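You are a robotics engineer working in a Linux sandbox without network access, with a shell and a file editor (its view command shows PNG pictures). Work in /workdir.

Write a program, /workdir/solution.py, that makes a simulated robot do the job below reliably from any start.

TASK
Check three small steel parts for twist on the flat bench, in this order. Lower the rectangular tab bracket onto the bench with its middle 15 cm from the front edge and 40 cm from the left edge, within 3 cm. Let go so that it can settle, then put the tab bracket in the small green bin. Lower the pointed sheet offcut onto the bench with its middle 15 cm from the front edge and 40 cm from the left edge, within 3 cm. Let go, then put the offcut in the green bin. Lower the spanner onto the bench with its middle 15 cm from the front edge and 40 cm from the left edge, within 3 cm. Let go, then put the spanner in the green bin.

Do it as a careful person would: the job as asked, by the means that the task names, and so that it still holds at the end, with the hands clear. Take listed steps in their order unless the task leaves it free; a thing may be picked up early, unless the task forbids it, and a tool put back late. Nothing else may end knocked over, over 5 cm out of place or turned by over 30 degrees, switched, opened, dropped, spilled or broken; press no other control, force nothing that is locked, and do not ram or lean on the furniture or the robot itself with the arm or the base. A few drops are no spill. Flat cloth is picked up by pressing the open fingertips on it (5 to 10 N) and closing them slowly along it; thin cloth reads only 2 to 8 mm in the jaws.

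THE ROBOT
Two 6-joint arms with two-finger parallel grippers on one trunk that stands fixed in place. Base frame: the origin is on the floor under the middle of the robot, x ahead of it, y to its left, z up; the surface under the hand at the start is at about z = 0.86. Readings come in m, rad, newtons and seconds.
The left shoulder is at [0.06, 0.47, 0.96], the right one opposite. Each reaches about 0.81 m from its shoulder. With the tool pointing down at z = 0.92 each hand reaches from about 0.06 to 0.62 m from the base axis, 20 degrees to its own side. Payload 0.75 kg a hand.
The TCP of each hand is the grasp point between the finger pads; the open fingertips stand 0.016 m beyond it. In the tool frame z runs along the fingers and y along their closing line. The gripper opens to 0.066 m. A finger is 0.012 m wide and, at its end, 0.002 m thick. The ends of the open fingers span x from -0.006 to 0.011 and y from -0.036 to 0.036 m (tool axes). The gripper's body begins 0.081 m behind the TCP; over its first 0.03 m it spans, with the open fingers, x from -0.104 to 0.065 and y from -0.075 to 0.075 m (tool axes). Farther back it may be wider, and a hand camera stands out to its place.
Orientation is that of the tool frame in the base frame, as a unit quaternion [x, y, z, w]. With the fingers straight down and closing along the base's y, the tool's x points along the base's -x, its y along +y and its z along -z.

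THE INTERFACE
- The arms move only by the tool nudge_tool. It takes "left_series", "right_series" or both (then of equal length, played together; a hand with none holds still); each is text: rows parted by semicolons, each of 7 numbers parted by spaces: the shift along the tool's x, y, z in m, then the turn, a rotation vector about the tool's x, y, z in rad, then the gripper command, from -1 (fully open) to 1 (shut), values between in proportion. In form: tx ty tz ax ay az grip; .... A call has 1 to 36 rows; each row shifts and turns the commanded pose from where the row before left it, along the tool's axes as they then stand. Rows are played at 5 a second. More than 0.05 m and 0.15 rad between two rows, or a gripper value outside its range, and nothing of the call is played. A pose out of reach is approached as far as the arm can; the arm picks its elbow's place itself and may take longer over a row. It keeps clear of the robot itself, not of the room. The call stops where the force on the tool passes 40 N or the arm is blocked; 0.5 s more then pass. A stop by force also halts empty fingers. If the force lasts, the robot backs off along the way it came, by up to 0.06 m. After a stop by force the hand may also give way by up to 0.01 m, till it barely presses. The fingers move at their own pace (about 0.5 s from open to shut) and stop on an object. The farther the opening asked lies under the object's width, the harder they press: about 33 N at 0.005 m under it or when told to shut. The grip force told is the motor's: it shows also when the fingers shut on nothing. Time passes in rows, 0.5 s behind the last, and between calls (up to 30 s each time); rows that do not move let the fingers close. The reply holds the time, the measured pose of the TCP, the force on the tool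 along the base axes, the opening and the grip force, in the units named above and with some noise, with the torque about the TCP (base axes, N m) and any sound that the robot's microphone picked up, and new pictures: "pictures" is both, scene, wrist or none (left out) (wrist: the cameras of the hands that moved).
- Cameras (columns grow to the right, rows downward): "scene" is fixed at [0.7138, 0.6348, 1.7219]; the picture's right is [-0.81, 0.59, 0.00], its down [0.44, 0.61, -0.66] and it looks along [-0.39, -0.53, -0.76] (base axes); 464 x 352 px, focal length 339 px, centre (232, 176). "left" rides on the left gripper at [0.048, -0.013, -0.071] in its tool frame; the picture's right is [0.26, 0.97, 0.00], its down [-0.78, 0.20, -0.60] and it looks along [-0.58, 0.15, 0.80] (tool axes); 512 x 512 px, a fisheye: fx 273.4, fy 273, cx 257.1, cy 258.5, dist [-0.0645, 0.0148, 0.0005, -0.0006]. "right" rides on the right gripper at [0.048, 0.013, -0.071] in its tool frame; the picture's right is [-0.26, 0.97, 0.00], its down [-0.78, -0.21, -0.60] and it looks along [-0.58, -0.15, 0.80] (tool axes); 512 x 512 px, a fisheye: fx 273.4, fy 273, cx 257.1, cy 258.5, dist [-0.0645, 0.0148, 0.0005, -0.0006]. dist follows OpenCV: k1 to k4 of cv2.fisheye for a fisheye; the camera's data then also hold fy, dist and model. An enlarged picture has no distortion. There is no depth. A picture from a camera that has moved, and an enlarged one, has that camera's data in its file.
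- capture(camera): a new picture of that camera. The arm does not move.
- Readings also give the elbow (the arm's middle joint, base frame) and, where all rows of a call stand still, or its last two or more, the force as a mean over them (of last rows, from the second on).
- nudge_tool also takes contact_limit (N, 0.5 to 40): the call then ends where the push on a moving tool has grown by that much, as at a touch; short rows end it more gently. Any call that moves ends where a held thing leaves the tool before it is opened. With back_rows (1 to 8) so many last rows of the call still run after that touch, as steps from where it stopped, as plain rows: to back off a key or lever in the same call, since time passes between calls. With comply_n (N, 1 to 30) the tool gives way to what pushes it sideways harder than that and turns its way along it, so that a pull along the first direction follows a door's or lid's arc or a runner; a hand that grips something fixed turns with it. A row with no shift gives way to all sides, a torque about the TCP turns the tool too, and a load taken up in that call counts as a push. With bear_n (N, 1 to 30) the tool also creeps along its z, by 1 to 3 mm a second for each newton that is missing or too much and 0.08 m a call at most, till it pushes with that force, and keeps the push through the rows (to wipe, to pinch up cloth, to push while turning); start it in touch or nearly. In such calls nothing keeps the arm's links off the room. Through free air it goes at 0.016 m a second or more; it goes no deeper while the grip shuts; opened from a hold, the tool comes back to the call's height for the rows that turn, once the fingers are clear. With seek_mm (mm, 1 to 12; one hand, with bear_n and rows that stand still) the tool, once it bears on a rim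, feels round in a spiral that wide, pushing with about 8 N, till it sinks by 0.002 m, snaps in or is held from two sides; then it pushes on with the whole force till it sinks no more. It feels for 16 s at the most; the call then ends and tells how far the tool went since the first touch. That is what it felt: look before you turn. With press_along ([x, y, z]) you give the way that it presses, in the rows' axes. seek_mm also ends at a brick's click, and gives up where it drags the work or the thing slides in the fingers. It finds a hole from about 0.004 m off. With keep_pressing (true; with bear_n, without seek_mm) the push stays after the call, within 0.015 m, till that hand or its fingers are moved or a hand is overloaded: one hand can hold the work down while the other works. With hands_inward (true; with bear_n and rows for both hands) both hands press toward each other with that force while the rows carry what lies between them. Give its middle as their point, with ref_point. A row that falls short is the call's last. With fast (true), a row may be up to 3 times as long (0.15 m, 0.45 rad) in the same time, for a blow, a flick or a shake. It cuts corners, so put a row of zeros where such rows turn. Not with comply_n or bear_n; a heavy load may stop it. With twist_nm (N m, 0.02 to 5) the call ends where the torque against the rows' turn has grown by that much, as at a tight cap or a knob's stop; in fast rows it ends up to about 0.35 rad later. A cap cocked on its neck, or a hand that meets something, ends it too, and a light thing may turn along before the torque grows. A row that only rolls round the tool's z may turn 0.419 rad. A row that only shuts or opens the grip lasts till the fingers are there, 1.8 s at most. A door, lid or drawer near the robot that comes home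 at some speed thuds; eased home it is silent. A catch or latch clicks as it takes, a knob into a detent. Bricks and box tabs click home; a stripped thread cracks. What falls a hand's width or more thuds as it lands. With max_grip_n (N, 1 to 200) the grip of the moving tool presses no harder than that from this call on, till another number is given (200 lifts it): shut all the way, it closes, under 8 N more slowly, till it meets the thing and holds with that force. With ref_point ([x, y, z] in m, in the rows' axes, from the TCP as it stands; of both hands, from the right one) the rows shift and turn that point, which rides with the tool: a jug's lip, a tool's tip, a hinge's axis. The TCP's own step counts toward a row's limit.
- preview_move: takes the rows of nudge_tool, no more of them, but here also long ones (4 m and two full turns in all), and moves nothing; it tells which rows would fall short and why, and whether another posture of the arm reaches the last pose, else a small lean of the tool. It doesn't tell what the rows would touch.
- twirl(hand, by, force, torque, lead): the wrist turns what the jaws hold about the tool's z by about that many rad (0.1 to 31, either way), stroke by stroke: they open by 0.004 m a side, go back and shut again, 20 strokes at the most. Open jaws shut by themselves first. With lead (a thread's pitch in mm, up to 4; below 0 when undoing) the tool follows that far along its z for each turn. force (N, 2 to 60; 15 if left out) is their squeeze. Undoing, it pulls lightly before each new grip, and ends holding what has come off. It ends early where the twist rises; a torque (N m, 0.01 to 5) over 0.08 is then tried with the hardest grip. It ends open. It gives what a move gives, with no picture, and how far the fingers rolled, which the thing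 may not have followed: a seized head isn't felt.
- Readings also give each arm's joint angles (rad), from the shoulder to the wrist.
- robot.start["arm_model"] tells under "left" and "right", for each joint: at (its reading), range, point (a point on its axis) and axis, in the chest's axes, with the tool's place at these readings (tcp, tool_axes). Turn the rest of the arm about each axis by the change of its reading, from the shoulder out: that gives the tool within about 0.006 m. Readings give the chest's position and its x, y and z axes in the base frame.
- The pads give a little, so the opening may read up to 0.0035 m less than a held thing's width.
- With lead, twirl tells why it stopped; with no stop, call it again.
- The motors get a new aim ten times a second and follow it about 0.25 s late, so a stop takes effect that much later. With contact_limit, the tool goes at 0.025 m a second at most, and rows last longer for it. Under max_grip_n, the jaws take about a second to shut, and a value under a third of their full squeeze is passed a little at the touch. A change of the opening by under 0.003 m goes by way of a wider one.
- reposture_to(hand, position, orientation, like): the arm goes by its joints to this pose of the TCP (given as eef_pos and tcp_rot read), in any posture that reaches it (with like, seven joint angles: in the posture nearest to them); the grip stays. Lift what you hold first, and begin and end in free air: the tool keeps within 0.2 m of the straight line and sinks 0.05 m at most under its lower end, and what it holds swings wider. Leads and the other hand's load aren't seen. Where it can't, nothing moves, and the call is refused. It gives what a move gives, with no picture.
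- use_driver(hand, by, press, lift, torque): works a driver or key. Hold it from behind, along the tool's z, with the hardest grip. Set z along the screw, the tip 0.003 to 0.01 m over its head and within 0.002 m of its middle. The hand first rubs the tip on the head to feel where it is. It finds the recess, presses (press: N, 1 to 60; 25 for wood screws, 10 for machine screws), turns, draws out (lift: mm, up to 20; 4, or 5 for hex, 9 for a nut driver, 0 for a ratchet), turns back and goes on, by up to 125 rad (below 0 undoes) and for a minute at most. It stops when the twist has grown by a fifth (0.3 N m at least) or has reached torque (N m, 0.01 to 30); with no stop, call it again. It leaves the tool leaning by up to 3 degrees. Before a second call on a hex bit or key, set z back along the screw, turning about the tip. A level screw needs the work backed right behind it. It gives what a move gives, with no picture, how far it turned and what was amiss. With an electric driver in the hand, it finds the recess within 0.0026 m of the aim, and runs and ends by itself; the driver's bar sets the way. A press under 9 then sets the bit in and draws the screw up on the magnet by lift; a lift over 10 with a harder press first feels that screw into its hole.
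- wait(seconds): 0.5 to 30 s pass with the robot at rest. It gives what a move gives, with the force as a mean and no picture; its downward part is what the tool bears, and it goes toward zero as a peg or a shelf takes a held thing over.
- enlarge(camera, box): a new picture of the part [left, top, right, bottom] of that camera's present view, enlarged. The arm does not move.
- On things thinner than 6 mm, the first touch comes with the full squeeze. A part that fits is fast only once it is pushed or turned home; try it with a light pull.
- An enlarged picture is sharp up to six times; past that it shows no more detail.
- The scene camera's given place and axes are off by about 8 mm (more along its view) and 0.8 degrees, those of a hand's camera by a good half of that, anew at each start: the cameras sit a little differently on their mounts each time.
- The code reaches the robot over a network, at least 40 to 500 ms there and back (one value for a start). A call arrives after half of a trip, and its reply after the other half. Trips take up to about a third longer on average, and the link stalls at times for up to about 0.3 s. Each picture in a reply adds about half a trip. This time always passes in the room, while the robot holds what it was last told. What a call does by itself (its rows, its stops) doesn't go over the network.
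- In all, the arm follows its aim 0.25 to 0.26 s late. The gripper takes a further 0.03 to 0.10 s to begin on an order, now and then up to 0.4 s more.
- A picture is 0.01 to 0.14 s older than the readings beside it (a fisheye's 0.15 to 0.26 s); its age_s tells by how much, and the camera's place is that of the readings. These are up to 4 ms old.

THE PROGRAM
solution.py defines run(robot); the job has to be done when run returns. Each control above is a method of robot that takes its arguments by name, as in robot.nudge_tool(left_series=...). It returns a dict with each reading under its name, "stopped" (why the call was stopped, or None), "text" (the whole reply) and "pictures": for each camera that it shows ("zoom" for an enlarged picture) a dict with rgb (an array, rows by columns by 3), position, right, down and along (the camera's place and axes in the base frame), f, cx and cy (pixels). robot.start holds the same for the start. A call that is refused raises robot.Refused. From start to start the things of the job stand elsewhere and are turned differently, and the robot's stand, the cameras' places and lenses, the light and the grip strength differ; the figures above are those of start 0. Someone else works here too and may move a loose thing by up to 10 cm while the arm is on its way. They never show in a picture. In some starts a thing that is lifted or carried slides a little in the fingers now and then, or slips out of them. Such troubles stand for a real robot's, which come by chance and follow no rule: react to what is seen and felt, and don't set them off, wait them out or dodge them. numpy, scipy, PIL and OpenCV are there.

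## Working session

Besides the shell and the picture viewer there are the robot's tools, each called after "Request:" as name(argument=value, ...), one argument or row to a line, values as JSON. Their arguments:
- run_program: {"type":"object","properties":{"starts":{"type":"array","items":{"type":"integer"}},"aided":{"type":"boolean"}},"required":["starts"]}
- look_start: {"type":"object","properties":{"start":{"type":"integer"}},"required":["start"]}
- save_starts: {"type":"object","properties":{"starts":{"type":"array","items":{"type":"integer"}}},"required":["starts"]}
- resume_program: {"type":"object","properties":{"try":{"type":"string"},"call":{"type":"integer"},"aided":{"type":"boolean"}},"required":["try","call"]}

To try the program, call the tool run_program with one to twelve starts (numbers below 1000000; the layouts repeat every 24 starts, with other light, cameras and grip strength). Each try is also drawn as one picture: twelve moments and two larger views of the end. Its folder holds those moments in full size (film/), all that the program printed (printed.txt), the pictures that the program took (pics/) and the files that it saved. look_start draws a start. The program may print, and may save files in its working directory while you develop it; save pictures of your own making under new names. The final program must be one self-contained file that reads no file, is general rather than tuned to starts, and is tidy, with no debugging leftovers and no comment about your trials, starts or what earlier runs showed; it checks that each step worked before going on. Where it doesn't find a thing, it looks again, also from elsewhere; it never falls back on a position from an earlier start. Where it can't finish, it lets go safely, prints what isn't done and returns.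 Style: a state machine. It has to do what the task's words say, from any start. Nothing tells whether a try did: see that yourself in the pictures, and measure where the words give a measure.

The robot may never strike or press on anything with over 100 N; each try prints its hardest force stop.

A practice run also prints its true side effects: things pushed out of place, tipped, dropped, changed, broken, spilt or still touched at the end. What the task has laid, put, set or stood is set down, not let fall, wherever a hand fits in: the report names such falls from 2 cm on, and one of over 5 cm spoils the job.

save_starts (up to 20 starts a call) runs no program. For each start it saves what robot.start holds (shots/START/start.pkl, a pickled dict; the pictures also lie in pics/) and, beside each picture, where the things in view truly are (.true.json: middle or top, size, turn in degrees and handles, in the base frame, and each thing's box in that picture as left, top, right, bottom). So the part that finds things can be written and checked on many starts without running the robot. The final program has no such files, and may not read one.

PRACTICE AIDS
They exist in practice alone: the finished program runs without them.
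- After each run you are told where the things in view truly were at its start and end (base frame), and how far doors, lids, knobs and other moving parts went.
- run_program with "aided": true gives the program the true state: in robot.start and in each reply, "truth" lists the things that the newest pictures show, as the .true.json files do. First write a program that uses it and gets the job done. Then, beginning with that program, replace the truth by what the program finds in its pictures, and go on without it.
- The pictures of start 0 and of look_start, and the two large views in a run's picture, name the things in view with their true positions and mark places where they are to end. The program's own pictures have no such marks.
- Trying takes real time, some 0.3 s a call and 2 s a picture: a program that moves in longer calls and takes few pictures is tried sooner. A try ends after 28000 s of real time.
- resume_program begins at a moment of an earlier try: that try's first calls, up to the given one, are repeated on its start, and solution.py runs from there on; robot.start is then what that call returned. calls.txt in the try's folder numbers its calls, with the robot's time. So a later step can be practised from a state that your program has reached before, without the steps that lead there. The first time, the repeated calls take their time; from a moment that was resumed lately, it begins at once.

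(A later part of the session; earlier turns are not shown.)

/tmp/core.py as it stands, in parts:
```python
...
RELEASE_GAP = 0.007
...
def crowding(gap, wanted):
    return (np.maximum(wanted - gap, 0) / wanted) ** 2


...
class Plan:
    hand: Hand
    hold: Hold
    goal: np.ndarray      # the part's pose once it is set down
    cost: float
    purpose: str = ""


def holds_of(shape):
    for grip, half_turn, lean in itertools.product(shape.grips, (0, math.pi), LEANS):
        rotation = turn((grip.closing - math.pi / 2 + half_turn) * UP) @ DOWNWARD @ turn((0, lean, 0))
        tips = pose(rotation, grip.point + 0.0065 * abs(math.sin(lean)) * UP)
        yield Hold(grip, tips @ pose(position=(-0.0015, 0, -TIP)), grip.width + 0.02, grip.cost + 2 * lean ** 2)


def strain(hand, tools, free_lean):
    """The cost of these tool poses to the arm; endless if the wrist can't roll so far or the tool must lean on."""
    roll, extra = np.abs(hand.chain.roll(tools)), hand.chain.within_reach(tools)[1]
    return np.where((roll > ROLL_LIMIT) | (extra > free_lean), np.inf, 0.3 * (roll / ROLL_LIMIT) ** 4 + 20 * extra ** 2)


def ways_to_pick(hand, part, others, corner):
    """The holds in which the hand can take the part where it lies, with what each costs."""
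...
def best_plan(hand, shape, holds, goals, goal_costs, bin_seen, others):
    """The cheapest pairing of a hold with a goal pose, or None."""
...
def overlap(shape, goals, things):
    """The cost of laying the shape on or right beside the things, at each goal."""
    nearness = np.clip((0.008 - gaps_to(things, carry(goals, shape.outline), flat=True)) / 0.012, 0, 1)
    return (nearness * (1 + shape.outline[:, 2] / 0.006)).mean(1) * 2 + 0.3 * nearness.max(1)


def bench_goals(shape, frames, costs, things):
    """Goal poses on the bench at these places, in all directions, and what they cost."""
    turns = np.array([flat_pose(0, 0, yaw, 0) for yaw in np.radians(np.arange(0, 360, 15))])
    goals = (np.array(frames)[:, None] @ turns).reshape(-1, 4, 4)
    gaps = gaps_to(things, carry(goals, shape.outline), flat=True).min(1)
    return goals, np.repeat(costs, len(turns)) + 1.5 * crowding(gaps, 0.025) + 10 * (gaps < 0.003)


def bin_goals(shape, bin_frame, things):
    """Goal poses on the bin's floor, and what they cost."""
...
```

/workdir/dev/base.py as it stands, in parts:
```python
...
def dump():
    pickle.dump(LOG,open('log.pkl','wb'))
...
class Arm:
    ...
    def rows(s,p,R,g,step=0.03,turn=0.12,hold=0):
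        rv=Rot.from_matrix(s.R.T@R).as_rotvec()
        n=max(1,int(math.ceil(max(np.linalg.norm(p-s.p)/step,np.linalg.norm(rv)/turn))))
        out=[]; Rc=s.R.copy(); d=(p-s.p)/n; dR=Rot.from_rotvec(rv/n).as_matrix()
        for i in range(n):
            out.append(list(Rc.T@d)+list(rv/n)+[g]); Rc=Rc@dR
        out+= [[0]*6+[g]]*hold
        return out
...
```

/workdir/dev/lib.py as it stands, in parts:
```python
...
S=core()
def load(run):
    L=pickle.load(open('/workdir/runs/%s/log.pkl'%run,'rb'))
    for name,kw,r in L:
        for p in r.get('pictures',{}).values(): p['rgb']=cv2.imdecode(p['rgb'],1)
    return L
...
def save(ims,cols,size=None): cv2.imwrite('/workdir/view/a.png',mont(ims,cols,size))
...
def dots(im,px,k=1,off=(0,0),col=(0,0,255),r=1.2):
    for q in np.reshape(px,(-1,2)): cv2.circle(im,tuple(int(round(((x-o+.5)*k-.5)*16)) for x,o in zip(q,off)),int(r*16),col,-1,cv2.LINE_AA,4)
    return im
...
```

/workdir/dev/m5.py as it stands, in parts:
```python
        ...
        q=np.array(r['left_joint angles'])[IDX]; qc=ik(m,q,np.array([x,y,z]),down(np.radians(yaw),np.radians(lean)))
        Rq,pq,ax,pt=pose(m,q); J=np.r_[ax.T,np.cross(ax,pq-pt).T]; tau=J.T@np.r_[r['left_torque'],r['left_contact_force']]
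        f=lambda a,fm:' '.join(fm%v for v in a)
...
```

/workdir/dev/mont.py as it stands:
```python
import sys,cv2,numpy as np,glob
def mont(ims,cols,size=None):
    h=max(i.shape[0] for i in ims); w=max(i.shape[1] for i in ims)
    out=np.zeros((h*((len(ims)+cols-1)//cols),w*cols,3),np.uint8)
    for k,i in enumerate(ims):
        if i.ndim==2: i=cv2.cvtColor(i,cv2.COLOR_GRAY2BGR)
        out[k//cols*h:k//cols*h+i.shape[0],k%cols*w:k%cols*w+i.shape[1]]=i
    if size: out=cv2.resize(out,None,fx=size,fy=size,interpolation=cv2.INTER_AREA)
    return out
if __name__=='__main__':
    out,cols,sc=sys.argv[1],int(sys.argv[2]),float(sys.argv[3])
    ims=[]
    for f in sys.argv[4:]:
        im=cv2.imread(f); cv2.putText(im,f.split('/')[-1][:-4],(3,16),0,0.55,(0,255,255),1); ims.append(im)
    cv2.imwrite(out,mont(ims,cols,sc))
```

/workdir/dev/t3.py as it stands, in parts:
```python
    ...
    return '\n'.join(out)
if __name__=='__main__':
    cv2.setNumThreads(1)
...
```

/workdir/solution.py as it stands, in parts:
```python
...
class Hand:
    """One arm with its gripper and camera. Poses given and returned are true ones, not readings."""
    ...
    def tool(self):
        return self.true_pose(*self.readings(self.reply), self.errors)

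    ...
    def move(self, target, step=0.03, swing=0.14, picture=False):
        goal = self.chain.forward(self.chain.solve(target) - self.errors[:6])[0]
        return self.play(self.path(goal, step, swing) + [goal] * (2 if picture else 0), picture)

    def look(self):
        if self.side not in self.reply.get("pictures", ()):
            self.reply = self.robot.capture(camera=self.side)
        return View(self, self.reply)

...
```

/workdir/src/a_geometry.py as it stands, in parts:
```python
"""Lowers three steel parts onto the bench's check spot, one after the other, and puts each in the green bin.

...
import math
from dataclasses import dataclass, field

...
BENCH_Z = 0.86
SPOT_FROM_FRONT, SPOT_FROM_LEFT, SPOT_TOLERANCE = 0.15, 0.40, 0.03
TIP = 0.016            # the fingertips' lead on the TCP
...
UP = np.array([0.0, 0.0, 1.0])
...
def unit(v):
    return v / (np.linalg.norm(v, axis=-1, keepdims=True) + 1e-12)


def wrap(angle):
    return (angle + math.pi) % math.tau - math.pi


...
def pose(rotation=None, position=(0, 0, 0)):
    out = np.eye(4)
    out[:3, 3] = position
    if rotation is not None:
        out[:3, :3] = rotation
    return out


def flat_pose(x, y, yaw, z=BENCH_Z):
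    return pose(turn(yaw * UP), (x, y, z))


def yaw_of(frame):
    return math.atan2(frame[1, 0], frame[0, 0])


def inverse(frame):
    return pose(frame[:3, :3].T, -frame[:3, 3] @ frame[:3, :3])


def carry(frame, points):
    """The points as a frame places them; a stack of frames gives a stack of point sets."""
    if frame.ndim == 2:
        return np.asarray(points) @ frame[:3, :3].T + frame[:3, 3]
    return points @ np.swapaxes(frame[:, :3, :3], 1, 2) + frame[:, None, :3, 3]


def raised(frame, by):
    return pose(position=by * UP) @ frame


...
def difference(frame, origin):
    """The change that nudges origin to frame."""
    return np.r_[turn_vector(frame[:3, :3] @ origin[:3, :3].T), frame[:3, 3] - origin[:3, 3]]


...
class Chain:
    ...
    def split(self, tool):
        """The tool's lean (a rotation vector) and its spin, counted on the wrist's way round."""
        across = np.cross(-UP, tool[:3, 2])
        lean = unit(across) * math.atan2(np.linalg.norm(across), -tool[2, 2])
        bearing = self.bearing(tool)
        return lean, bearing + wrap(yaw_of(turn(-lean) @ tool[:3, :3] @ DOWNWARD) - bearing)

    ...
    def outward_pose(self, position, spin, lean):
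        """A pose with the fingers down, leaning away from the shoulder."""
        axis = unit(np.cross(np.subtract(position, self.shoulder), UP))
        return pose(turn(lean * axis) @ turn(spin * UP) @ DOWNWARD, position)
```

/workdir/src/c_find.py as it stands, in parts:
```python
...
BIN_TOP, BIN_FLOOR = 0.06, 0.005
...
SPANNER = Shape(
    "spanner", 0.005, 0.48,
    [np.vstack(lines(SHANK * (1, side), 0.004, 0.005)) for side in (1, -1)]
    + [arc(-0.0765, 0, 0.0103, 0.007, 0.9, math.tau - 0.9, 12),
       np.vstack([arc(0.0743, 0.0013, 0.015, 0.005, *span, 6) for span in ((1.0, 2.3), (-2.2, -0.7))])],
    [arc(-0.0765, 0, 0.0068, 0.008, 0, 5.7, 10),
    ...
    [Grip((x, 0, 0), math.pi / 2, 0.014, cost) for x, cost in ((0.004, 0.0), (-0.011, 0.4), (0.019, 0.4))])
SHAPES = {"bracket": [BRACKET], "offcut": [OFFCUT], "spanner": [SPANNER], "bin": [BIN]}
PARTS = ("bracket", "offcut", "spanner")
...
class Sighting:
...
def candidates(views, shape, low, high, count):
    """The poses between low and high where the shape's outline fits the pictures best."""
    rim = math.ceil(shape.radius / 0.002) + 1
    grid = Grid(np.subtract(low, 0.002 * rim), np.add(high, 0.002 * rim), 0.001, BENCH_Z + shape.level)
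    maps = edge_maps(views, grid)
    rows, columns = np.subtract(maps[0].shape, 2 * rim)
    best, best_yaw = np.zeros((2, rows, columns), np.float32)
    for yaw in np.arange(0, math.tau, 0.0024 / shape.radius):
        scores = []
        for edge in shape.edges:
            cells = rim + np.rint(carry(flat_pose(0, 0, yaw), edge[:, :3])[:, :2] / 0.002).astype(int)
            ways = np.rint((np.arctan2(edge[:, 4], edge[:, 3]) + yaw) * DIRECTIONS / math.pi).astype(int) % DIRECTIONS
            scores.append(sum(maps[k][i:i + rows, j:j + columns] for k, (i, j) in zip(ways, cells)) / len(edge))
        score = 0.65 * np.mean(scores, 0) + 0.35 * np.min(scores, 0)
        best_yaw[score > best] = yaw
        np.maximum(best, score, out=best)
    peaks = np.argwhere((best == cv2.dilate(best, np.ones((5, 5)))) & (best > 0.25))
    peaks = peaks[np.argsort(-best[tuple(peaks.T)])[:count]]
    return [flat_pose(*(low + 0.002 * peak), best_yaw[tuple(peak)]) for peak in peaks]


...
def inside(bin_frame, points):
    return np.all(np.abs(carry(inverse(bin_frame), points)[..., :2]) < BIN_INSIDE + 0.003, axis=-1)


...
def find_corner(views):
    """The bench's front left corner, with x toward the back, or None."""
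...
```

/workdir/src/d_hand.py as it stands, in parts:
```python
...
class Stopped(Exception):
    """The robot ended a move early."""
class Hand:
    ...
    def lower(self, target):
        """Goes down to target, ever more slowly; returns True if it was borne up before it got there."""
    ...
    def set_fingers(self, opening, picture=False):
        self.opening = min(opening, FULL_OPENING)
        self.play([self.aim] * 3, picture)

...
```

```bash
cd /workdir; cat > src/f_job.py <<'E'

# ---------------------------------------------------------------- the job

# Where each hand looks at the bench from: x, y, z, spin and lean in degrees.
SURVEYS = {
    "left": ((0.38, 0.50, 1.06, 0, 0), (0.40, 0.42, 1.02, 50, 0), (0.40, 0.32, 1.06, 0, 0), (0.42, 0.34, 1.00, -55, 0),
             (0.40, 0.26, 1.02, -110, 0), (0.40, 0.14, 1.02, -60, 10), (0.38, 0.04, 1.04, -35, 25)),
    "right": ((0.35, -0.30, 1.06, 0, 0), (0.38, -0.25, 1.03, 55, 0), (0.38, -0.15, 1.03, 110, 0),
              (0.37, -0.06, 1.04, 60, 15), (0.36, 0.00, 1.04, 10, 25), (0.36, 0.06, 1.02, 60, 30))}
AREAS = {"left": ((0.2, -0.25), (0.66, 0.66)), "right": ((0.2, -0.45), (0.66, 0.25))}
PARKING = {"left": (0.30, 0.47, 1.12), "right": (0.30, -0.47, 1.12)}
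HOVER = 0.085          # the fingertips' height on their way, clear of the bin
NEARBY = 0.125         # how far around its last place a thing is looked for
GOOD_PLAN = 2.0
IN_FINGERS = np.array([0.08, 0.08, 0.05, 0.005, 0.004, 0.002])
MOST_PICKS, MOST_STATES = 12, 400


def moved(before, after):
    """How far the outline has moved between two sightings."""
    if before.shape is not after.shape:
        return np.inf
    return np.linalg.norm(carry(before.frame, before.shape.outline) - carry(after.frame, after.shape.outline),
                          axis=1).max()


class Job:
    """The state machine. Each state does one step, checks it and returns the next state."""

    def __init__(self, robot):
        self.robot = robot
        self.hands = {side: Hand(robot, side) for side in ("left", "right")}
        self.hand = self.hands["left"]
        self.corner = self.bin = self.plan = None
        self.on_bench = {}            # name: sighting
        self.in_bin = {}              # name: sighting in the bin's frame
        self.checked = []
        self.waiting, self.name, self.picks = list(PARTS), None, 0
        self.held = None              # the tool's pose in the frame of the part that it holds

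    def run(self):
        state = self.start
        for _ in range(MOST_STATES):
            try:
                state = state()
            except (Stopped, self.robot.Refused) as trouble:
                print(f"a move was cut short: {trouble}")
                state = self.recover
            if state is None:
                break
        self.finish()

    # ---- what is known

    @property
    def part(self):
        return self.on_bench[self.name]

    @property
    def spot(self):
        return self.corner @ flat_pose(SPOT_FROM_FRONT, -SPOT_FROM_LEFT, 0, 0)

    def others(self):
        binned = [replace(one, frame=self.bin.frame @ one.frame) for one in self.in_bin.values()]
        return binned + [one for name, one in self.on_bench.items() if name != self.name]

    def note(self, name, sighting):
        if name == "bin":
            yaw = yaw_of(sighting.frame)
            if self.bin and abs(wrap(yaw - yaw_of(self.bin.frame))) > math.pi / 2:
                yaw += math.pi
            self.bin = replace(sighting, frame=flat_pose(*sighting.place, yaw))
        else:
            self.on_bench[name] = sighting

    def see(self, name, views, low, high):
        sighting = search(views, name, low, high, self.bin.frame if self.bin else None)
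        if sighting:
            self.note(name, sighting)
        return sighting

    def see_near(self, name, views, place, distance=NEARBY):
        return self.see(name, views, place - distance, place + distance)

    # ---- looking

    def rise(self, picture=False):
        height = self.hand.tool[2, 3] - TIP - BENCH_Z
        if height < HOVER - 0.012:
            self.hand.move(raised(self.hand.tool, HOVER - height), step=0.015, picture=picture)

    def park(self):
        self.rise()
        self.hand.move(self.hand.chain.outward_pose(PARKING[self.hand.side], 0, 0))

    def use(self, hand):
        if hand is not self.hand:
            self.park()
            self.hand = hand

    def survey(self):
        """Looks over the hand's side of the bench, and calibrates the hand if that isn't done."""
        hand, views = self.hand, []
        self.rise()
        for shift in (0.0, -0.025, 0.025):
            for *position, spin, lean in SURVEYS[hand.side]:
                hand.move(hand.chain.outward_pose(np.add(position, shift), *np.radians((spin, lean))), picture=True)
                views.append(hand.look())
            hand.calibrated = hand.calibrated or calibrate(hand, views) > 150
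            if hand.calibrated:
                break
        return views

    def look_around(self, name, place):
        """Looks for a thing from above this place, from one side after the other."""
        hand, views = self.hand, []
        out = np.r_[place, 0] - hand.chain.shoulder * (1, 1, 0)
        position = hand.chain.shoulder * (1, 1, 0) + unit(out) * np.clip(np.linalg.norm(out), 0.25, 0.58)
        self.rise()
        for roll, height in ((0, 0.16), (1.2, 0.13), (-1.2, 0.13)):
            spin = math.atan2(out[1], out[0]) + roll
            hand.move(hand.chain.outward_pose(position + (BENCH_Z + height) * UP, spin, 0), picture=True)
            views.append(hand.look())
            sighting = self.see_near(name, views, place, 0.16)
            if sighting:
                return sighting
        return None

    def look_everywhere(self, name):
        for hand in sorted(self.hands.values(), key=lambda one: one is not self.hand):
            self.use(hand)
            sighting = self.see(name, self.survey(), *AREAS[hand.side])
            if sighting:
                return sighting
        return None

    # ---- planning

    def lane(self):
        """The room that the spanner will need in the bin."""
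        if "spanner" not in self.waiting:
            return []
        goals, costs = bin_goals(SPANNER, self.bin.frame, self.others())
        plans = [best_plan(hand, SPANNER, list(holds_of(SPANNER)), goals, costs, self.bin, [])
                 for hand in self.hands.values()]
        plan = next((one for one in plans if one and one.cost < GOOD_PLAN), None)
        return [Sighting(LANE, plan.goal, 1, 1)] if plan else []

    def plan_check(self, hand, holds):
        shifts = [(0, 0)] + [(0.012 * math.cos(a), 0.012 * math.sin(a)) for a in np.arange(8) * math.pi / 4]
        goals, costs = bench_goals(self.part.shape, [self.spot @ flat_pose(*shift, 0, 0) for shift in shifts],
                                   40 * np.linalg.norm(shifts, axis=1), self.others() + [self.bin])
        costs += 0.05 * np.abs(wrap(np.arctan2(goals[:, 1, 0], goals[:, 0, 0]) - yaw_of(self.part.frame)))
        return best_plan(hand, self.part.shape, holds, goals, costs, self.bin, self.others())

    def plan_bin(self, hand, holds):
        goals, costs = bin_goals(self.part.shape, self.bin.frame, [])
        soft = overlap(self.part.shape, goals, self.others() + self.lane())
        return best_plan(hand, self.part.shape, holds, goals, costs + 0.5 * (soft - soft.min()), self.bin, self.others())

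    def plan_relay(self, hand, holds):
        """A place on the bench from which the other hand can take the part."""
        shape, things = self.part.shape, self.others() + [self.bin]
        other = next(one for one in self.hands.values() if one is not hand)
        front = carry(self.corner, (0, -self.corner[1, 3], 0))[0]
        places = [flat_pose(front + x, y, 0) for x in np.arange(0.03, 0.14, 0.02) for y in np.arange(-0.14, 0.17, 0.02)]
        goals, costs = bench_goals(shape, places, np.zeros(len(places)), things)
        costs += 0.3 * crowding(carry(inverse(self.corner), carry(goals, shape.outline))[..., 0].min(1), 0.02)
        costs += 0.3 * crowding(goals[:, 0, 3] - front, 0.07)
        costs += np.min([2 * hold.cost + strain(other, pose(position=0.02 * UP) @ goals @ hold.tool, 0.02)
                         for hold in holds_of(shape)], 0)
        return best_plan(hand, shape, holds, goals, costs, self.bin, self.others())

    def make_plan(self, hand, holds):
        """Takes the part to where it is due if this hand can, else toward the other hand."""
        purpose = "bin" if self.name in self.checked else "check"
        plan = (self.plan_bin if purpose == "bin" else self.plan_check)(hand, holds)
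        if plan is None or (purpose == "bin" and plan.cost > GOOD_PLAN):
            relay = self.plan_relay(hand, holds)
            if relay and (plan is None or relay.cost + GOOD_PLAN / 2 < plan.cost):
                return replace(relay, purpose="relay", cost=relay.cost + GOOD_PLAN)
        return plan and replace(plan, purpose=purpose)

    # ---- the states

    def start(self):
        self.name = None
        views = []
        for _ in range(2):
            views += self.survey()
            self.corner = find_corner(views)
            if self.corner is not None:
                break
        if self.corner is None or not self.hand.calibrated:
            print("the bench could not be made out")
            return None
        if not (self.see("bin", views, *AREAS["left"]) or self.look_everywhere("bin")):
            print("the green bin was not found")
            return None
        for name in PARTS:
            self.see(name, views, *AREAS["left"])
        return self.next_part

    def next_part(self):
        if not self.waiting:
            return None
        self.name, self.picks = self.waiting.pop(0), 0
        return self.choose if self.name in self.on_bench else self.find

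    def find(self):
        last = self.on_bench.pop(self.name, None)
        if (last and self.look_around(self.name, last.place)) or self.look_everywhere(self.name):
            return self.judge
        print(f"the {self.name} was not found")
        return self.next_part

    def judge(self):
        """Decides what is left to do with the part where it was just seen."""
        if self.name in self.checked and inside(self.bin.frame, self.part.frame[:3, 3]):
            sighting = self.on_bench.pop(self.name)
            self.in_bin[self.name] = replace(sighting, frame=inverse(self.bin.frame) @ sighting.frame)
            print(f"the {self.name} is in the bin")
            return self.next_part
        return self.choose

    def choose(self):
        self.picks += 1
        plans = [self.make_plan(hand, holds) for hand in self.hands.values()
                 for holds in [ways_to_pick(hand, self.part, self.others() + [self.bin], self.corner)] if holds]
        self.plan = min(filter(None, plans), key=lambda plan: plan.cost, default=None)
        if self.plan is None or self.picks > MOST_PICKS:
            print(f"the {self.name} could not be taken where it is due")
            return self.next_part
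        if self.plan.hand is not self.hand:
            self.use(self.plan.hand)
            views = [] if self.hand.calibrated else self.survey()
            if views and self.see_near("bin", views, self.bin.place):
                self.see_near(self.name, views, self.part.place)
                return self.choose
        return self.approach

    def approach(self):
        hand, hold, expected = self.hand, self.plan.hold, self.part
        self.rise()
        hand.opening = hold.opening
        hand.move(raised(expected.frame @ hold.tool, HOVER), picture=True)
        if not self.see_near(self.name, [hand.look()], expected.place):
            if not self.look_around(self.name, expected.place):
                return self.find
            if moved(expected, self.part) > 0.012:
                return self.judge
            hand.move(raised(self.part.frame @ hold.tool, HOVER))
        return self.judge if moved(expected, self.part) > 0.012 else self.grasp

    def still_there(self):
        """Checks from close by that the part hasn't been moved, and refines its place."""
        sighting = fit(self.hand.look(), self.part.shape, self.part.frame)
        if sighting.quality < 0.8 * sighting.shape.needs or moved(self.part, sighting) > 0.007:
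            return False
        self.note(self.name, sighting)
        return True

    def grasp(self):
        hand, hold = self.hand, self.plan.hold
        hand.move(raised(self.part.frame @ hold.tool, 0.03), step=0.015, picture=True)
        if not self.still_there():
            return self.approach_again
        hand.lower(raised(self.part.frame @ hold.tool, -0.008 if hold.grip.point[2] == 0 else 0))
        if not self.still_there():
            return self.approach_again
        hand.set_fingers(0)
        self.held = hold.tool
        if not self.holding():
            return self.recover
        return self.carry_part

    def approach_again(self):
        self.rise()
        return self.choose

    def holding(self):
        return self.held is not None and -0.004 < self.hand.width - self.plan.hold.grip.width < 0.006

    def carry_part(self):
        hand, plan = self.hand, self.plan
        near_bin = min(np.linalg.norm(frame[:2, 3] - self.bin.place) for frame in (self.part.frame, plan.goal)) < 0.2
        height = BIN_TOP + 0.025 if near_bin else 0.045
        level = [raised(frame, BENCH_Z + height - frame[2, 3]) @ self.held for frame in (self.part.frame, plan.goal)]
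        hand.move(level[0], step=0.012, picture=True)
        self.feel_and_see()
        hand.move(level[1], step=0.02, picture=True)
        return self.aim_at_bin if plan.purpose == "bin" else self.set_down

    def feel_and_see(self):
        """Checks that the part is still held, and measures how it sits in the fingers."""
        view = self.hand.look()
        sighting = fit(view, self.part.shape, view.tool @ inverse(self.held), IN_FINGERS)
        print("   in hand", round(sighting.quality, 2), sighting.seen, self.hand.width,
              (difference(inverse(view.tool) @ sighting.frame, inverse(self.held)) * [57, 57, 57, 1e3, 1e3, 1e3]).round(1))
        if not self.holding():
            raise Stopped(f"the {self.name} is no longer in the fingers")
        return view

    def aim_at_bin(self):
        hand, before = self.hand, self.bin
        view = self.feel_and_see()
        if not (self.see_near("bin", [view], before.place) or self.look_around("bin", before.place)):
            print("the green bin is no longer to be seen")
            return self.recover
        if moved(before, self.bin) > 0.012:
            self.plan = self.make_plan(hand, [self.plan.hold])
            self.note(self.name, replace(self.part, frame=flat_pose(*(hand.tool @ inverse(self.held))[:2, 3],
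                                                                  yaw_of(hand.tool @ inverse(self.held)))))
            return self.carry_part if self.plan else self.recover
        self.plan.goal = self.bin.frame @ inverse(before.frame) @ self.plan.goal
        entry = raised(self.plan.goal @ self.held, BIN_TOP - BIN_FLOOR + 0.012)
        hand.lower(entry)
        for _ in range(4):
            if np.linalg.norm(hand.tool[:2, 3] - entry[:2, 3]) < 0.0015:
                break
            hand.move(raised(entry, hand.tool[2, 3] - entry[2, 3] - 0.001))
        return self.set_down

    def set_down(self):
        hand, plan = self.hand, self.plan
        self.feel_and_see()
        touched = hand.lower(raised(plan.goal @ self.held, -0.009))
        print("   set down", touched, (difference(hand.tool, plan.goal @ self.held) * [57, 57, 57, 1e3, 1e3, 1e3]).round(1))
        hand.set_fingers(plan.hold.grip.width + (RELEASE_GAP if plan.purpose == "bin" else 0.012))
        self.held = None
        self.note(self.name, replace(self.part, frame=plan.goal))
        self.rise(picture=True)
        return self.verify

    def verify(self):
        place = self.plan.goal[:2, 3]
        if not (self.see_near(self.name, [self.hand.look()], place, 0.05) or self.look_around(self.name, place)):
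            return self.find
        if self.plan.purpose == "check":
            off = np.linalg.norm(self.part.place - self.spot[:2, 3])
            if off < 0.75 * SPOT_TOLERANCE:
                self.robot.wait(seconds=1.5)
                self.checked.append(self.name)
                print(f"the {self.name} lies {1000 * off:.0f} mm from the check spot")
        return self.judge

    def recover(self):
        if self.name is None:
            return self.start
        if self.held is not None:
            self.note(self.name, replace(self.part, frame=flat_pose(*self.hand.tool[:2, 3], 0)))
            self.hand.set_fingers(self.plan.hold.opening)
            self.held = None
        return self.find

    def finish(self):
        self.park()
        for name in PARTS:
            if name not in self.checked:
                print(f"not done: the {name} was not laid on the check spot")
            if name not in self.in_bin:
                print(f"not done: the {name} is not in the bin")


def run(robot):
    Job(robot).run()
E
python - <<'E'
s=open('src/a_geometry.py').read()
s=s.replace("from dataclasses import dataclass, field","from dataclasses import dataclass, replace")
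open('src/a_geometry.py','w').write(s)
s=open('src/c_find.py').read()
s=s.replace('SHAPES = {"bracket"','''LANE = replace(SPANNER, blocks=[(-0.09, 0.09, -0.011, 0.011, 0.01), (-0.02, 0.025, -0.022, 0.022, 0.01)])
SHAPES = {"bracket"''')
open('src/c_find.py','w').write(s)
E
cat > dev/tail.py <<'E'


import pickle as _pickle, traceback as _tb, time as _time, builtins as _bi
np.set_printoptions(precision=4, suppress=True, linewidth=170)
_out=[]
def print(*a): _out.append(' '.join(str(x) for x in a))
class _Logger:
    def __init__(s, robot):
        s.robot=robot; s.Refused=robot.Refused; s.log=[]; s.start=s.note('start',{},robot.start)
    def note(s,name,kw,r):
        c=dict(r); c['pictures']={k:dict(p,rgb=cv2.imencode('.png',p['rgb'])[1]) for k,p in (r.get('pictures') or {}).items()}
        s.log.append((name,kw,c)); s.last=r
        return r
    def __getattr__(s,name):
        f=getattr(s.robot,name)
        return lambda **kw: s.note(name,kw,f(**kw))
_K=np.array([57.3]*3+[1e3]*3); _ev=[]
def _at(job): return len(job.robot.log)-1
def _trace(name):
    f=getattr(Job,name)
    def g(job,*a,**k):
        t=_time.process_time(); n=_at(job)
        print('[%d] %s %s %s'%(n,name,job.name,job.hand.side[0]))
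        r=f(job,*a,**k)
        if name=='choose' and job.plan:
            p=job.plan; print('    plan',p.hand.side,p.purpose,'cost %.2f'%p.cost,'grip',p.hold.grip.point,'lean %.0f'%np.degrees(np.arccos(-p.hold.tool[2,2])),'open %.3f'%p.hold.opening,'goal',p.goal[:2,3].round(3),'%.0f'%np.degrees(yaw_of(p.goal)),'cpu %.1f'%(_time.process_time()-t))
        return r
    g.__name__=name; setattr(Job,name,g)
for _n in 'start find choose approach grasp carry_part aim_at_bin set_down verify recover look_around look_everywhere'.split():
    if hasattr(Job,_n): _trace(_n)
_search,_fit,_lower,_cal=search,fit,Hand.lower,calibrate
_depth=[0]; _L=[None]
def search(views,name,*a):
    _depth[0]+=1; r=_search(views,name,*a); _depth[0]-=1
    print('    search',name,len(views),r and '%s %.0f q%.2f s%.2f %s'%(r.place.round(4),np.degrees(yaw_of(r.frame)),r.quality,r.seen,SHAPES[name].index(r.shape)))
    _ev.append(('search',len(_L[0].log)-1,views[-1].hand.side,name,r and (SHAPES[name].index(r.shape),r.frame,r.quality),views[-1].hand.errors)); return r
def fit(view,shape,start,*a,**k):
    r=_fit(view,shape,start,*a,**k)
    if not _depth[0]:
        print('    fit',shape.name,'q%.2f s%.2f'%(r.quality,r.seen),(difference(r.frame,start)*_K).round(1))
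        _ev.append(('fit',len(_L[0].log)-1,view.hand.side,shape.name,(SHAPES[shape.name].index(shape),r.frame,r.quality),view.hand.errors))
    return r
def _lw(h,target,*a,**k):
    n=len(_L[0].log); r=_lower(h,target,*a,**k); print('    lower',r,len(_L[0].log)-n,'calls',(difference(h.tool,target)*_K).round(1),'F',h.reply[h.side+'_contact_force']); return r
Hand.lower=_lw
def calibrate(h,V):
    r=_cal(h,V); print('    cal',r,(h.errors*np.r_[[57.3]*9,[1e3]*3]).round(1)); return r
_run=run
def run(robot):
    L=_L[0]=_Logger(robot); _out.clear(); _ev.clear()
    try: _run(L)
    except Exception: print(_tb.format_exc()[-1200:]); _bi.print(_out[-1])
    finally:
        _pickle.dump(L.log,open('log.pkl','wb')); _pickle.dump(_ev,open('ev.pkl','wb')); open('trace.txt','w').write('\n'.join(_out)+'\n')
        _bi.print('; '.join(o for o in _out if not o.startswith((' ','[')))[-700:])
E
cat > dev/build.sh <<'E'
#!/bin/bash
cd /workdir; cat src/*.py > /tmp/sol.py; [ "$1" != final ] && cat dev/tail.py >> /tmp/sol.py; [ -n "$2" ] && cat $2 >> /tmp/sol.py; python -m py_compile /tmp/sol.py && cp /tmp/sol.py solution.py
E
chmod +x dev/build.sh; dev/build.sh; cd dev; cat > t8.py <<'E'
from lib import *
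import json
def truth(s):
    T={}
    for f in glob.glob('../shots/%d/pics/*.true.json'%s):
        d=json.load(open(f))
        for t in (d if isinstance(d,list) else d.get('things',d.get('truth',[]))):
            for k in ('bracket','offcut','spanner','green bin','bench'):
                if k in t['name'] and 'goal' not in t['name']: T[k.split()[-1]]=t
    return T
def setup(s):
    class R: start=pickle.load(open('../shots/%d/start.pkl'%s,'rb'))
    T=truth(s); j=S.Job(R); b=T['bench']['centre']; j.corner=S.flat_pose(b[0]-.36,b[1]+1.21,0)
    for n in ('bin',)+S.PARTS: j.note(n,S.Sighting(S.SHAPES[n][0],S.flat_pose(*T[n]['centre'][:2],np.radians(T[n]['yaw'])),1,1))
    for h in j.hands.values(): h.calibrated=True
    j.use=lambda h:setattr(j,'hand',h)
    return j
def one(s):
    j=setup(s); o='%2d L%.3f'%(s,np.linalg.norm(j.bin.place-[.06,.47])); t=time.time(); S.print=lambda *a:0
    while j.next_part():
        o+=' |'
        for k in range(4):
            j.choose(); p=j.plan
            if p is None: o+=' NONE'; break
            o+=' %s%s g%d l%.0f %.1f'%(p.hand.side[0].upper(),p.purpose[0],j.part.shape.grips.index(p.hold.grip),np.degrees(np.arccos(-p.hold.tool[2,2])),p.cost)
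            j.note(j.name,S.replace(j.part,frame=p.goal))
            if p.purpose=='check': j.checked.append(j.name)
            if p.purpose=='bin': j.judge(); break
    im=np.full((150,200,3),255,np.uint8)
    for sh,f in [(S.BIN,np.eye(4))]+[(x.shape,x.frame) for x in j.in_bin.values()]:
        P=S.carry(f,sh.points); dots(im,np.c_[100+P[:,0]*1e3,75-P[:,1]*1e3],col=(0,0,0),r=.8)
    cv2.putText(im,str(s),(2,12),0,.4,(0,0,255))
    return o+' t%.0f'%(time.time()-t),im
if __name__=='__main__':
    from multiprocessing import Pool
    ims=[]
    for o,im in Pool(2).imap(one,[int(a) for a in sys.argv[1:]] or range(24)): print(o,flush=True); ims.append(im)
    save(ims,6)
E
OMP_NUM_THREADS=1 python t8.py
```

```text
 0 L0.699 | Lc g0 l0 0.0 Lr g0 l0 2.0 Rb g0 l0 0.5 | Lc g1 l0 0.0 Lr g1 l0 2.0 Rb g1 l0 0.6 | Lc g0 l0 0.0 Lr g0 l0 2.1 Rb g0 l7 0.9 t4
 1 L0.647 | Lc g0 l0 0.0 Lb g0 l13 1.0 | Lc g1 l0 0.0 Lb g1 l22 0.9 | Lc g0 l0 1.0 Lb g0 l13 1.0 t1
 2 L0.629 | Lc g0 l0 0.0 Lb g0 l18 0.8 | Lc g1 l0 0.0 Lb g1 l18 0.7 | Lc g0 l0 0.0 Lb g0 l7 1.1 t1
 3 L0.646 | Lc g0 l0 0.0 Lb g1 l22 0.9 | Lc g1 l0 0.0 Lb g1 l0 1.0 | Lc g0 l0 0.0 Lb g0 l13 0.9 t1
 4 L0.655 | Lc g0 l0 0.0 Lb g0 l18 0.9 | Lc g1 l0 0.0 Lb g1 l18 1.3 | Lc g0 l0 0.0 Lb g0 l13 1.6 t1
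 5 L0.580 | Lc g0 l0 0.1 Lb g0 l0 0.5 | Lc g1 l0 0.0 Lb g1 l7 0.2 | Lc g0 l0 0.1 Lb g2 l7 0.6 t1
 6 L0.552 | Lc g0 l0 0.0 Lb g0 l0 0.5 | Lc g1 l0 0.0 Lb g1 l18 0.5 | Lc g0 l0 0.0 Lb g1 l0 0.5 t1
 7 L0.649 | Lc g0 l0 0.0 Lb g0 l13 1.0 | Lc g1 l0 0.0 Lb g1 l26 0.9 | Lc g0 l0 0.0 Lb g0 l13 1.1 t1
 8 L0.610 | Lc g0 l0 0.0 Lb g0 l0 0.6 | Lc g1 l0 0.0 Lb g1 l18 0.3 | Lc g0 l0 0.0 Lb g0 l13 0.3 t1
 9 L0.642 | Lc g0 l0 0.0 Lb g0 l18 0.7 | Lc g1 l0 0.0 Lb g1 l18 1.0 | Lc g0 l0 0.0 Lb g2 l18 1.9 t2
10 L0.650 | Lc g0 l0 0.0 Lb g0 l13 1.0 | Lc g1 l0 0.0 Lb g1 l18 0.9 | Lc g0 l0 0.0 Lb g0 l13 1.1 t1
11 L0.559 | Lc g1 l0 0.3 Lb g0 l0 0.5 | Lc g1 l0 0.0 Lb g1 l18 0.5 | Lc g0 l0 0.0 Lb g1 l0 0.5 t1
12 L0.619 | Lc g0 l0 0.1 Lb g0 l13 0.7 | Lc g1 l0 0.0 Lb g1 l7 0.7 | Lc g0 l0 0.1 Lb g2 l13 0.8 t1
13 L0.647 | Lc g0 l0 0.3 Lb g0 l18 0.8 | Lc g1 l0 0.0 Lb g1 l22 1.1 | Lc g0 l0 0.0 Lb g0 l13 1.0 t1
14 L0.576 | Lc g1 l0 0.3 Lb g0 l0 0.5 | Lc g1 l0 0.0 Lb g1 l18 0.6 | Lc g0 l0 0.0 Lb g2 l7 0.5 t1
15 L0.553 | Lc g1 l0 0.3 Lb g0 l0 0.5 | Lc g1 l0 0.0 Lb g1 l18 0.5 | Lc g0 l0 0.0 Lb g1 l0 0.5 t1
16 L0.625 | Lc g0 l0 0.0 Lb g1 l7 0.7 | Lc g1 l0 0.0 Lb g1 l18 0.6 | Lc g0 l0 0.0 Lb g0 l13 0.7 t1
17 L0.690 | Lc g0 l0 0.0 Lb g1 l26 1.8 | Lc g1 l0 0.0 Lr g1 l0 2.0 Rb g1 l7 0.6 | Lc g0 l0 0.0 Lr g0 l0 2.0 Rb g2 l0 0.6 t3
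18 L0.660 | Lc g0 l0 0.0 Lb g0 l13 1.0 | Lc g1 l0 0.0 Lb g1 l26 1.2 | Lc g0 l0 0.0 Lb g0 l18 1.5 t1
19 L0.593 | Lc g0 l0 0.2 Lb g0 l0 0.5 | Lc g1 l0 0.0 Lb g1 l7 0.6 | Lc g0 l0 0.0 Lb g0 l7 0.9 t1
20 L0.643 | Lc g0 l0 0.1 Lb g0 l18 0.8 | Lc g1 l0 0.0 Lb g1 l18 0.9 | Lc g0 l0 0.1 Lb g0 l13 1.0 t1
21 L0.582 | Lc g0 l0 0.0 Lb g0 l7 0.5 | Lc g1 l0 0.0 Lb g1 l18 0.6 | Lc g0 l0 0.1 Lb g2 l7 0.5 t1
22 L0.630 | Lc g1 l0 0.3 Lb g0 l13 0.7 | Lc g1 l0 0.0 Lb g1 l0 0.9 | Lc g0 l0 0.0 Lb g2 l18 0.8 t1
23 L0.695 | Lc g1 l0 0.3 Lb g1 l26 1.6 | Lc g1 l0 0.0 Lr g1 l0 2.0 Rb g1 l7 0.6 | Lc g0 l0 0.0 Lr g0 l0 2.0 Rb g2 l7 0.5 t3
```

View /workdir/view/a.png

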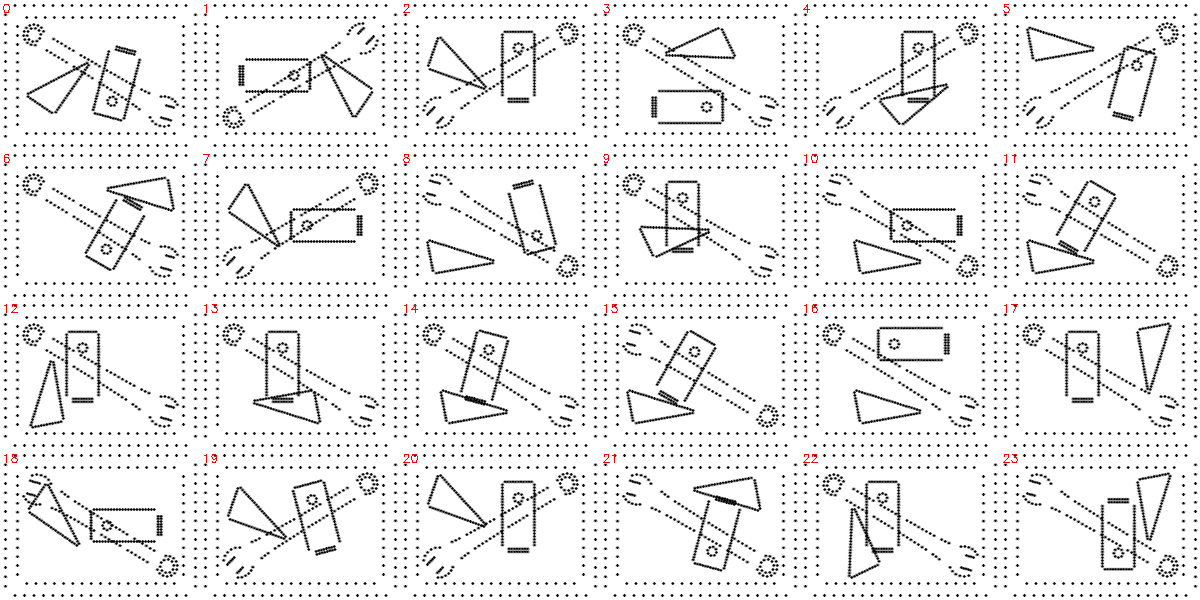

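Request:
run_program(
  starts=[5,1],
  aided=true,
)

```text
start 5: the program ran to its end; ended at 796 s after 330 calls; force stops 9, the hardest at 54 N; side effects: spanner is still touched; bracket was dropped, not set down; steel tab bracket was let fall 13 cm into its place; picture: runs/009_start5/film.png
truly, at the start (base frame, m): steel tab bracket middle [0.324, 0.366, 0.871], turned -90.0 degrees; steel work bench middle [0.65, -0.55, 0.43], turned -90.0 degrees; small green bin middle [0.395, -0.003, 0.89], turned 87.0 degrees; steel offcut middle [0.414, 0.175, 0.866], turned -90.0 degrees; spanner middle [0.335, 0.516, 0.864], turned -90.0 degrees
truly, at the end (base frame, m): steel tab bracket middle [0.534, 0.244, 0.876], turned 157.0 degrees; steel work bench middle [0.65, -0.55, 0.43], turned -90.0 degrees; small green bin middle [0.395, -0.003, 0.89], turned 87.0 degrees; steel offcut middle [0.419, 0.169, 0.866], turned -91.0 degrees; spanner middle [0.297, 0.471, 1.105], turned -178.0 degrees; part sensor plunger middle [0.628, -0.5, 0.905], slid to -0.0 (shut 0.0, open 0.006)
truly, parts that move: part sensor plunger slides from 0 (shut) to 6 (open) mm: -0 at the start, -0 to -0 on the way, -0 at the end
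he readings are from after the stop); the commanded pose is now the measured one; a move was cut short: stopped in row 20 (left hand): the held thing left the tool; the commanded pose is now the measured one; a move was cut short: stopped in row 1 (left hand): the force on the tool passed its limit at 40 N (the readings are from after the stop); the commanded pose is now the measured one; the spanner was not found; not done: the bracket was not laid on the check spot; not done: the bracket is not in the bin; not done: the offcut was not laid on the check spot; not done: the offcut is not in the bin; not done: the spanner was not laid on the check spot; not done: the spanner is not in the bin

start 1: the program ran to its end; ended at 742 s after 271 calls; force stops 3, the hardest at 56 N; side effects: spanner is still touched; bracket was dropped, not set down; steel tab bracket was let fall 7 cm into its place; picture: runs/009_start1/film.png
truly, at the start (base frame, m): steel tab bracket middle [0.337, 0.334, 0.871], turned -90.0 degrees; steel work bench middle [0.65, -0.6, 0.43], turned -90.0 degrees; small green bin middle [0.417, -0.07, 0.89], turned -86.0 degrees; steel offcut middle [0.348, 0.11, 0.866], turned -90.0 degrees; spanner middle [0.303, 0.484, 0.864], turned -90.0 degrees; steel cross member middle [0.698, 0.51, 0.879], turned -2.0 degrees
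truly, at the end (base frame, m): steel tab bracket middle [0.34, 0.176, 0.871], turned -24.0 degrees; steel work bench middle [0.65, -0.6, 0.43], turned -90.0 degrees; small green bin middle [0.417, -0.07, 0.89], turned -86.0 degrees; steel offcut middle [0.356, 0.104, 0.866], turned -95.0 degrees; spanner middle [0.294, 0.474, 1.114], turned 2.0 degrees; part sensor plunger middle [0.628, -0.55, 0.905], slid to -0.0 (shut 0.0, open 0.006)
truly, parts that move: part sensor plunger slides from 0 (shut) to 6 (open) mm: -0 at the start, -0 to -0 on the way, -0 at the end
be taken where it is due; a move was cut short: stopped in row 1 (left hand): the force on the tool passed its limit at 45 N (the readings are from after the stop); the commanded pose is now the measured one; a move was cut short: stopped in row 1 (left hand): the force on the tool passed its limit at 56 N (the readings are from after the stop); the commanded pose is now the measured one; the spanner was not found; not done: the bracket was not laid on the check spot; not done: the bracket is not in the bin; not done: the offcut was not laid on the check spot; not done: the offcut is not in the bin; not done: the spanner was not laid on the check spot; not done: the spanner is not in the bin
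```

```bash
cd /workdir; head -60 runs/009_start5/trace.txt | cut -c1-190; cat > dev/calls.py <<'E'
from lib import *
L=pickle.load(open('/workdir/runs/%s/log.pkl'%sys.argv[1],'rb')); side=sys.argv[4] if len(sys.argv)>4 else 'left'
for k in range(int(sys.argv[2]),min(len(L),int(sys.argv[3])+1)):
    n,kw,r=L[k]; rows=np.array([[float(x) for x in w.split()] for w in kw.get(side+'_series','0 0 0 0 0 0 0').split(';')])
    print(k,'t%.0f'%r['time'],len(rows),'sum',(rows[:,:3].sum(0)*1e3).round(0),'g%.2f'%rows[-1,6],np.array(r[side+'_eef_pos']),'F',np.round(r[side+'_contact_force']),'w',r[side+'_gripper_width'],r[side+'_grip_force'],'P' if r['pictures'] else '',(r['stopped'] or '')[:70])
E
```

```text
[0] start None l
    cal 1205 [ 0.  -0.5 -0.4  1.6 -2.2  1.4 -0.4 -0.  -0.   3.2 -1.4 -2.2]
    search bin 7 [ 0.4014 -0.0063] -94 q0.98 s1.00 0
    search bracket 7 [0.333  0.3632] -90 q0.99 s1.00 0
    search offcut 7 [0.4214 0.1721] -91 q1.00 s1.00 0
    search spanner 7 [0.3429 0.5147] -90 q0.79 s0.67 0
[7] choose bracket l
    plan left check cost 0.13 grip (0.006, 0, 0) lean 0 open 0.047 goal [0.45  0.256] -45 cpu 0.1
[7] approach bracket l
    search bracket 1 [0.3334 0.3637] -90 q0.94 s1.00 0
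[8] grasp bracket l
    fit bracket q0.89 s1.00 [-0.   0.   0.1  1.1  0.2 -0. ]
    lower True 4 calls [ 0.3 -0.2  0.2  1.1  1.8 12.2] F [1.4, 7.0, 32.4]
    fit bracket q0.90 s1.00 [-0.   0.   0.1  0.9  0.3 -0. ]
a move was cut short: stopped in row 1 (left hand): the force on the tool passed its limit at 47 N (the readings are from after the stop); the commanded pose is now the measured one
[15] recover bracket l
[15] find bracket l
[15] look_around bracket l
    search bracket 1 None
    search bracket 2 None
    search bracket 3 None
[19] look_everywhere bracket l
    search bracket 7 None
    cal 236 [ 0.  -0.   0.   1.2 -0.5 -0.6 -0.  -0.4  0.   1.4 -2.9  0.2]
    search bracket 6 None
the bracket was not found
[33] choose offcut r
    plan left check cost 0.00 grip (-0.036, -0.012, 0.005) lean 0 open 0.024 goal [0.45  0.256] -90 cpu 0.1
[34] approach offcut l
    search offcut 1 [0.4217 0.1727] -90 q0.85 s1.00 0
[35] grasp offcut l
    fit offcut q0.89 s1.00 [-0.  -0.   0.2  0.4  0.4  0. ]
    lower True 5 calls [-0.3 -0.4  0.1  0.7 -0.1  8.6] F [10.6, -7.2, 20.3]
    fit offcut q0.91 s0.67 [-0.  -0.  -0.3  0.5 -0.4  0. ]
[43] recover offcut l
[44] find offcut l
[44] look_around offcut l
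    search offcut 1 [0.4207 0.173 ] -91 q0.79 s1.00 0
[46] choose offcut l
    plan left check cost 0.00 grip (-0.036, -0.012, 0.005) lean 0 open 0.024 goal [0.45  0.256] -90 cpu 0.1
[46] approach offcut l
    search offcut 1 [0.4216 0.1732] -90 q0.82 s1.00 0
[47] grasp offcut l
    fit offcut q0.81 s1.00 [-0.  -0.   0.1  0.5 -0.1  0. ]
    lower True 5 calls [-0.3 -0.4 -0.1  0.9  0.   7.7] F [5.8, -1.4, 20.9]
    fit offcut q0.91 s0.67 [-0.  -0.  -0.2 -0.3 -1.6  0. ]
[55] recover offcut l
[56] find offcut l
[56] look_around offcut l
    search offcut 1 None
    search offcut 2 [0.4214 0.1724] -91 q0.78 s1.00 0
[59] choose offcut l
    plan left check cost 0.00 grip (-0.036, -0.012, 0.005) lean 0 open 0.024 goal [0.45  0.256] -90 cpu 0.1
[59] approach offcut l
    search offcut 1 [0.422  0.1723] -91 q0.87 s1.00 0
[60] grasp offcut l
    fit offcut q0.92 s0.67 [-0.  -0.  -0.   0.2 -0.3  0. ]
    lower True 4 calls [-0.2 -0.3  0.1  0.5 -0.5  7.6] F [7.5, -4.6, 20.3]
    fit offcut q0.91 s0.67 [-0.  -0.  -0.1 -0.  -1.8  0. ]
[67] recover offcut l
```

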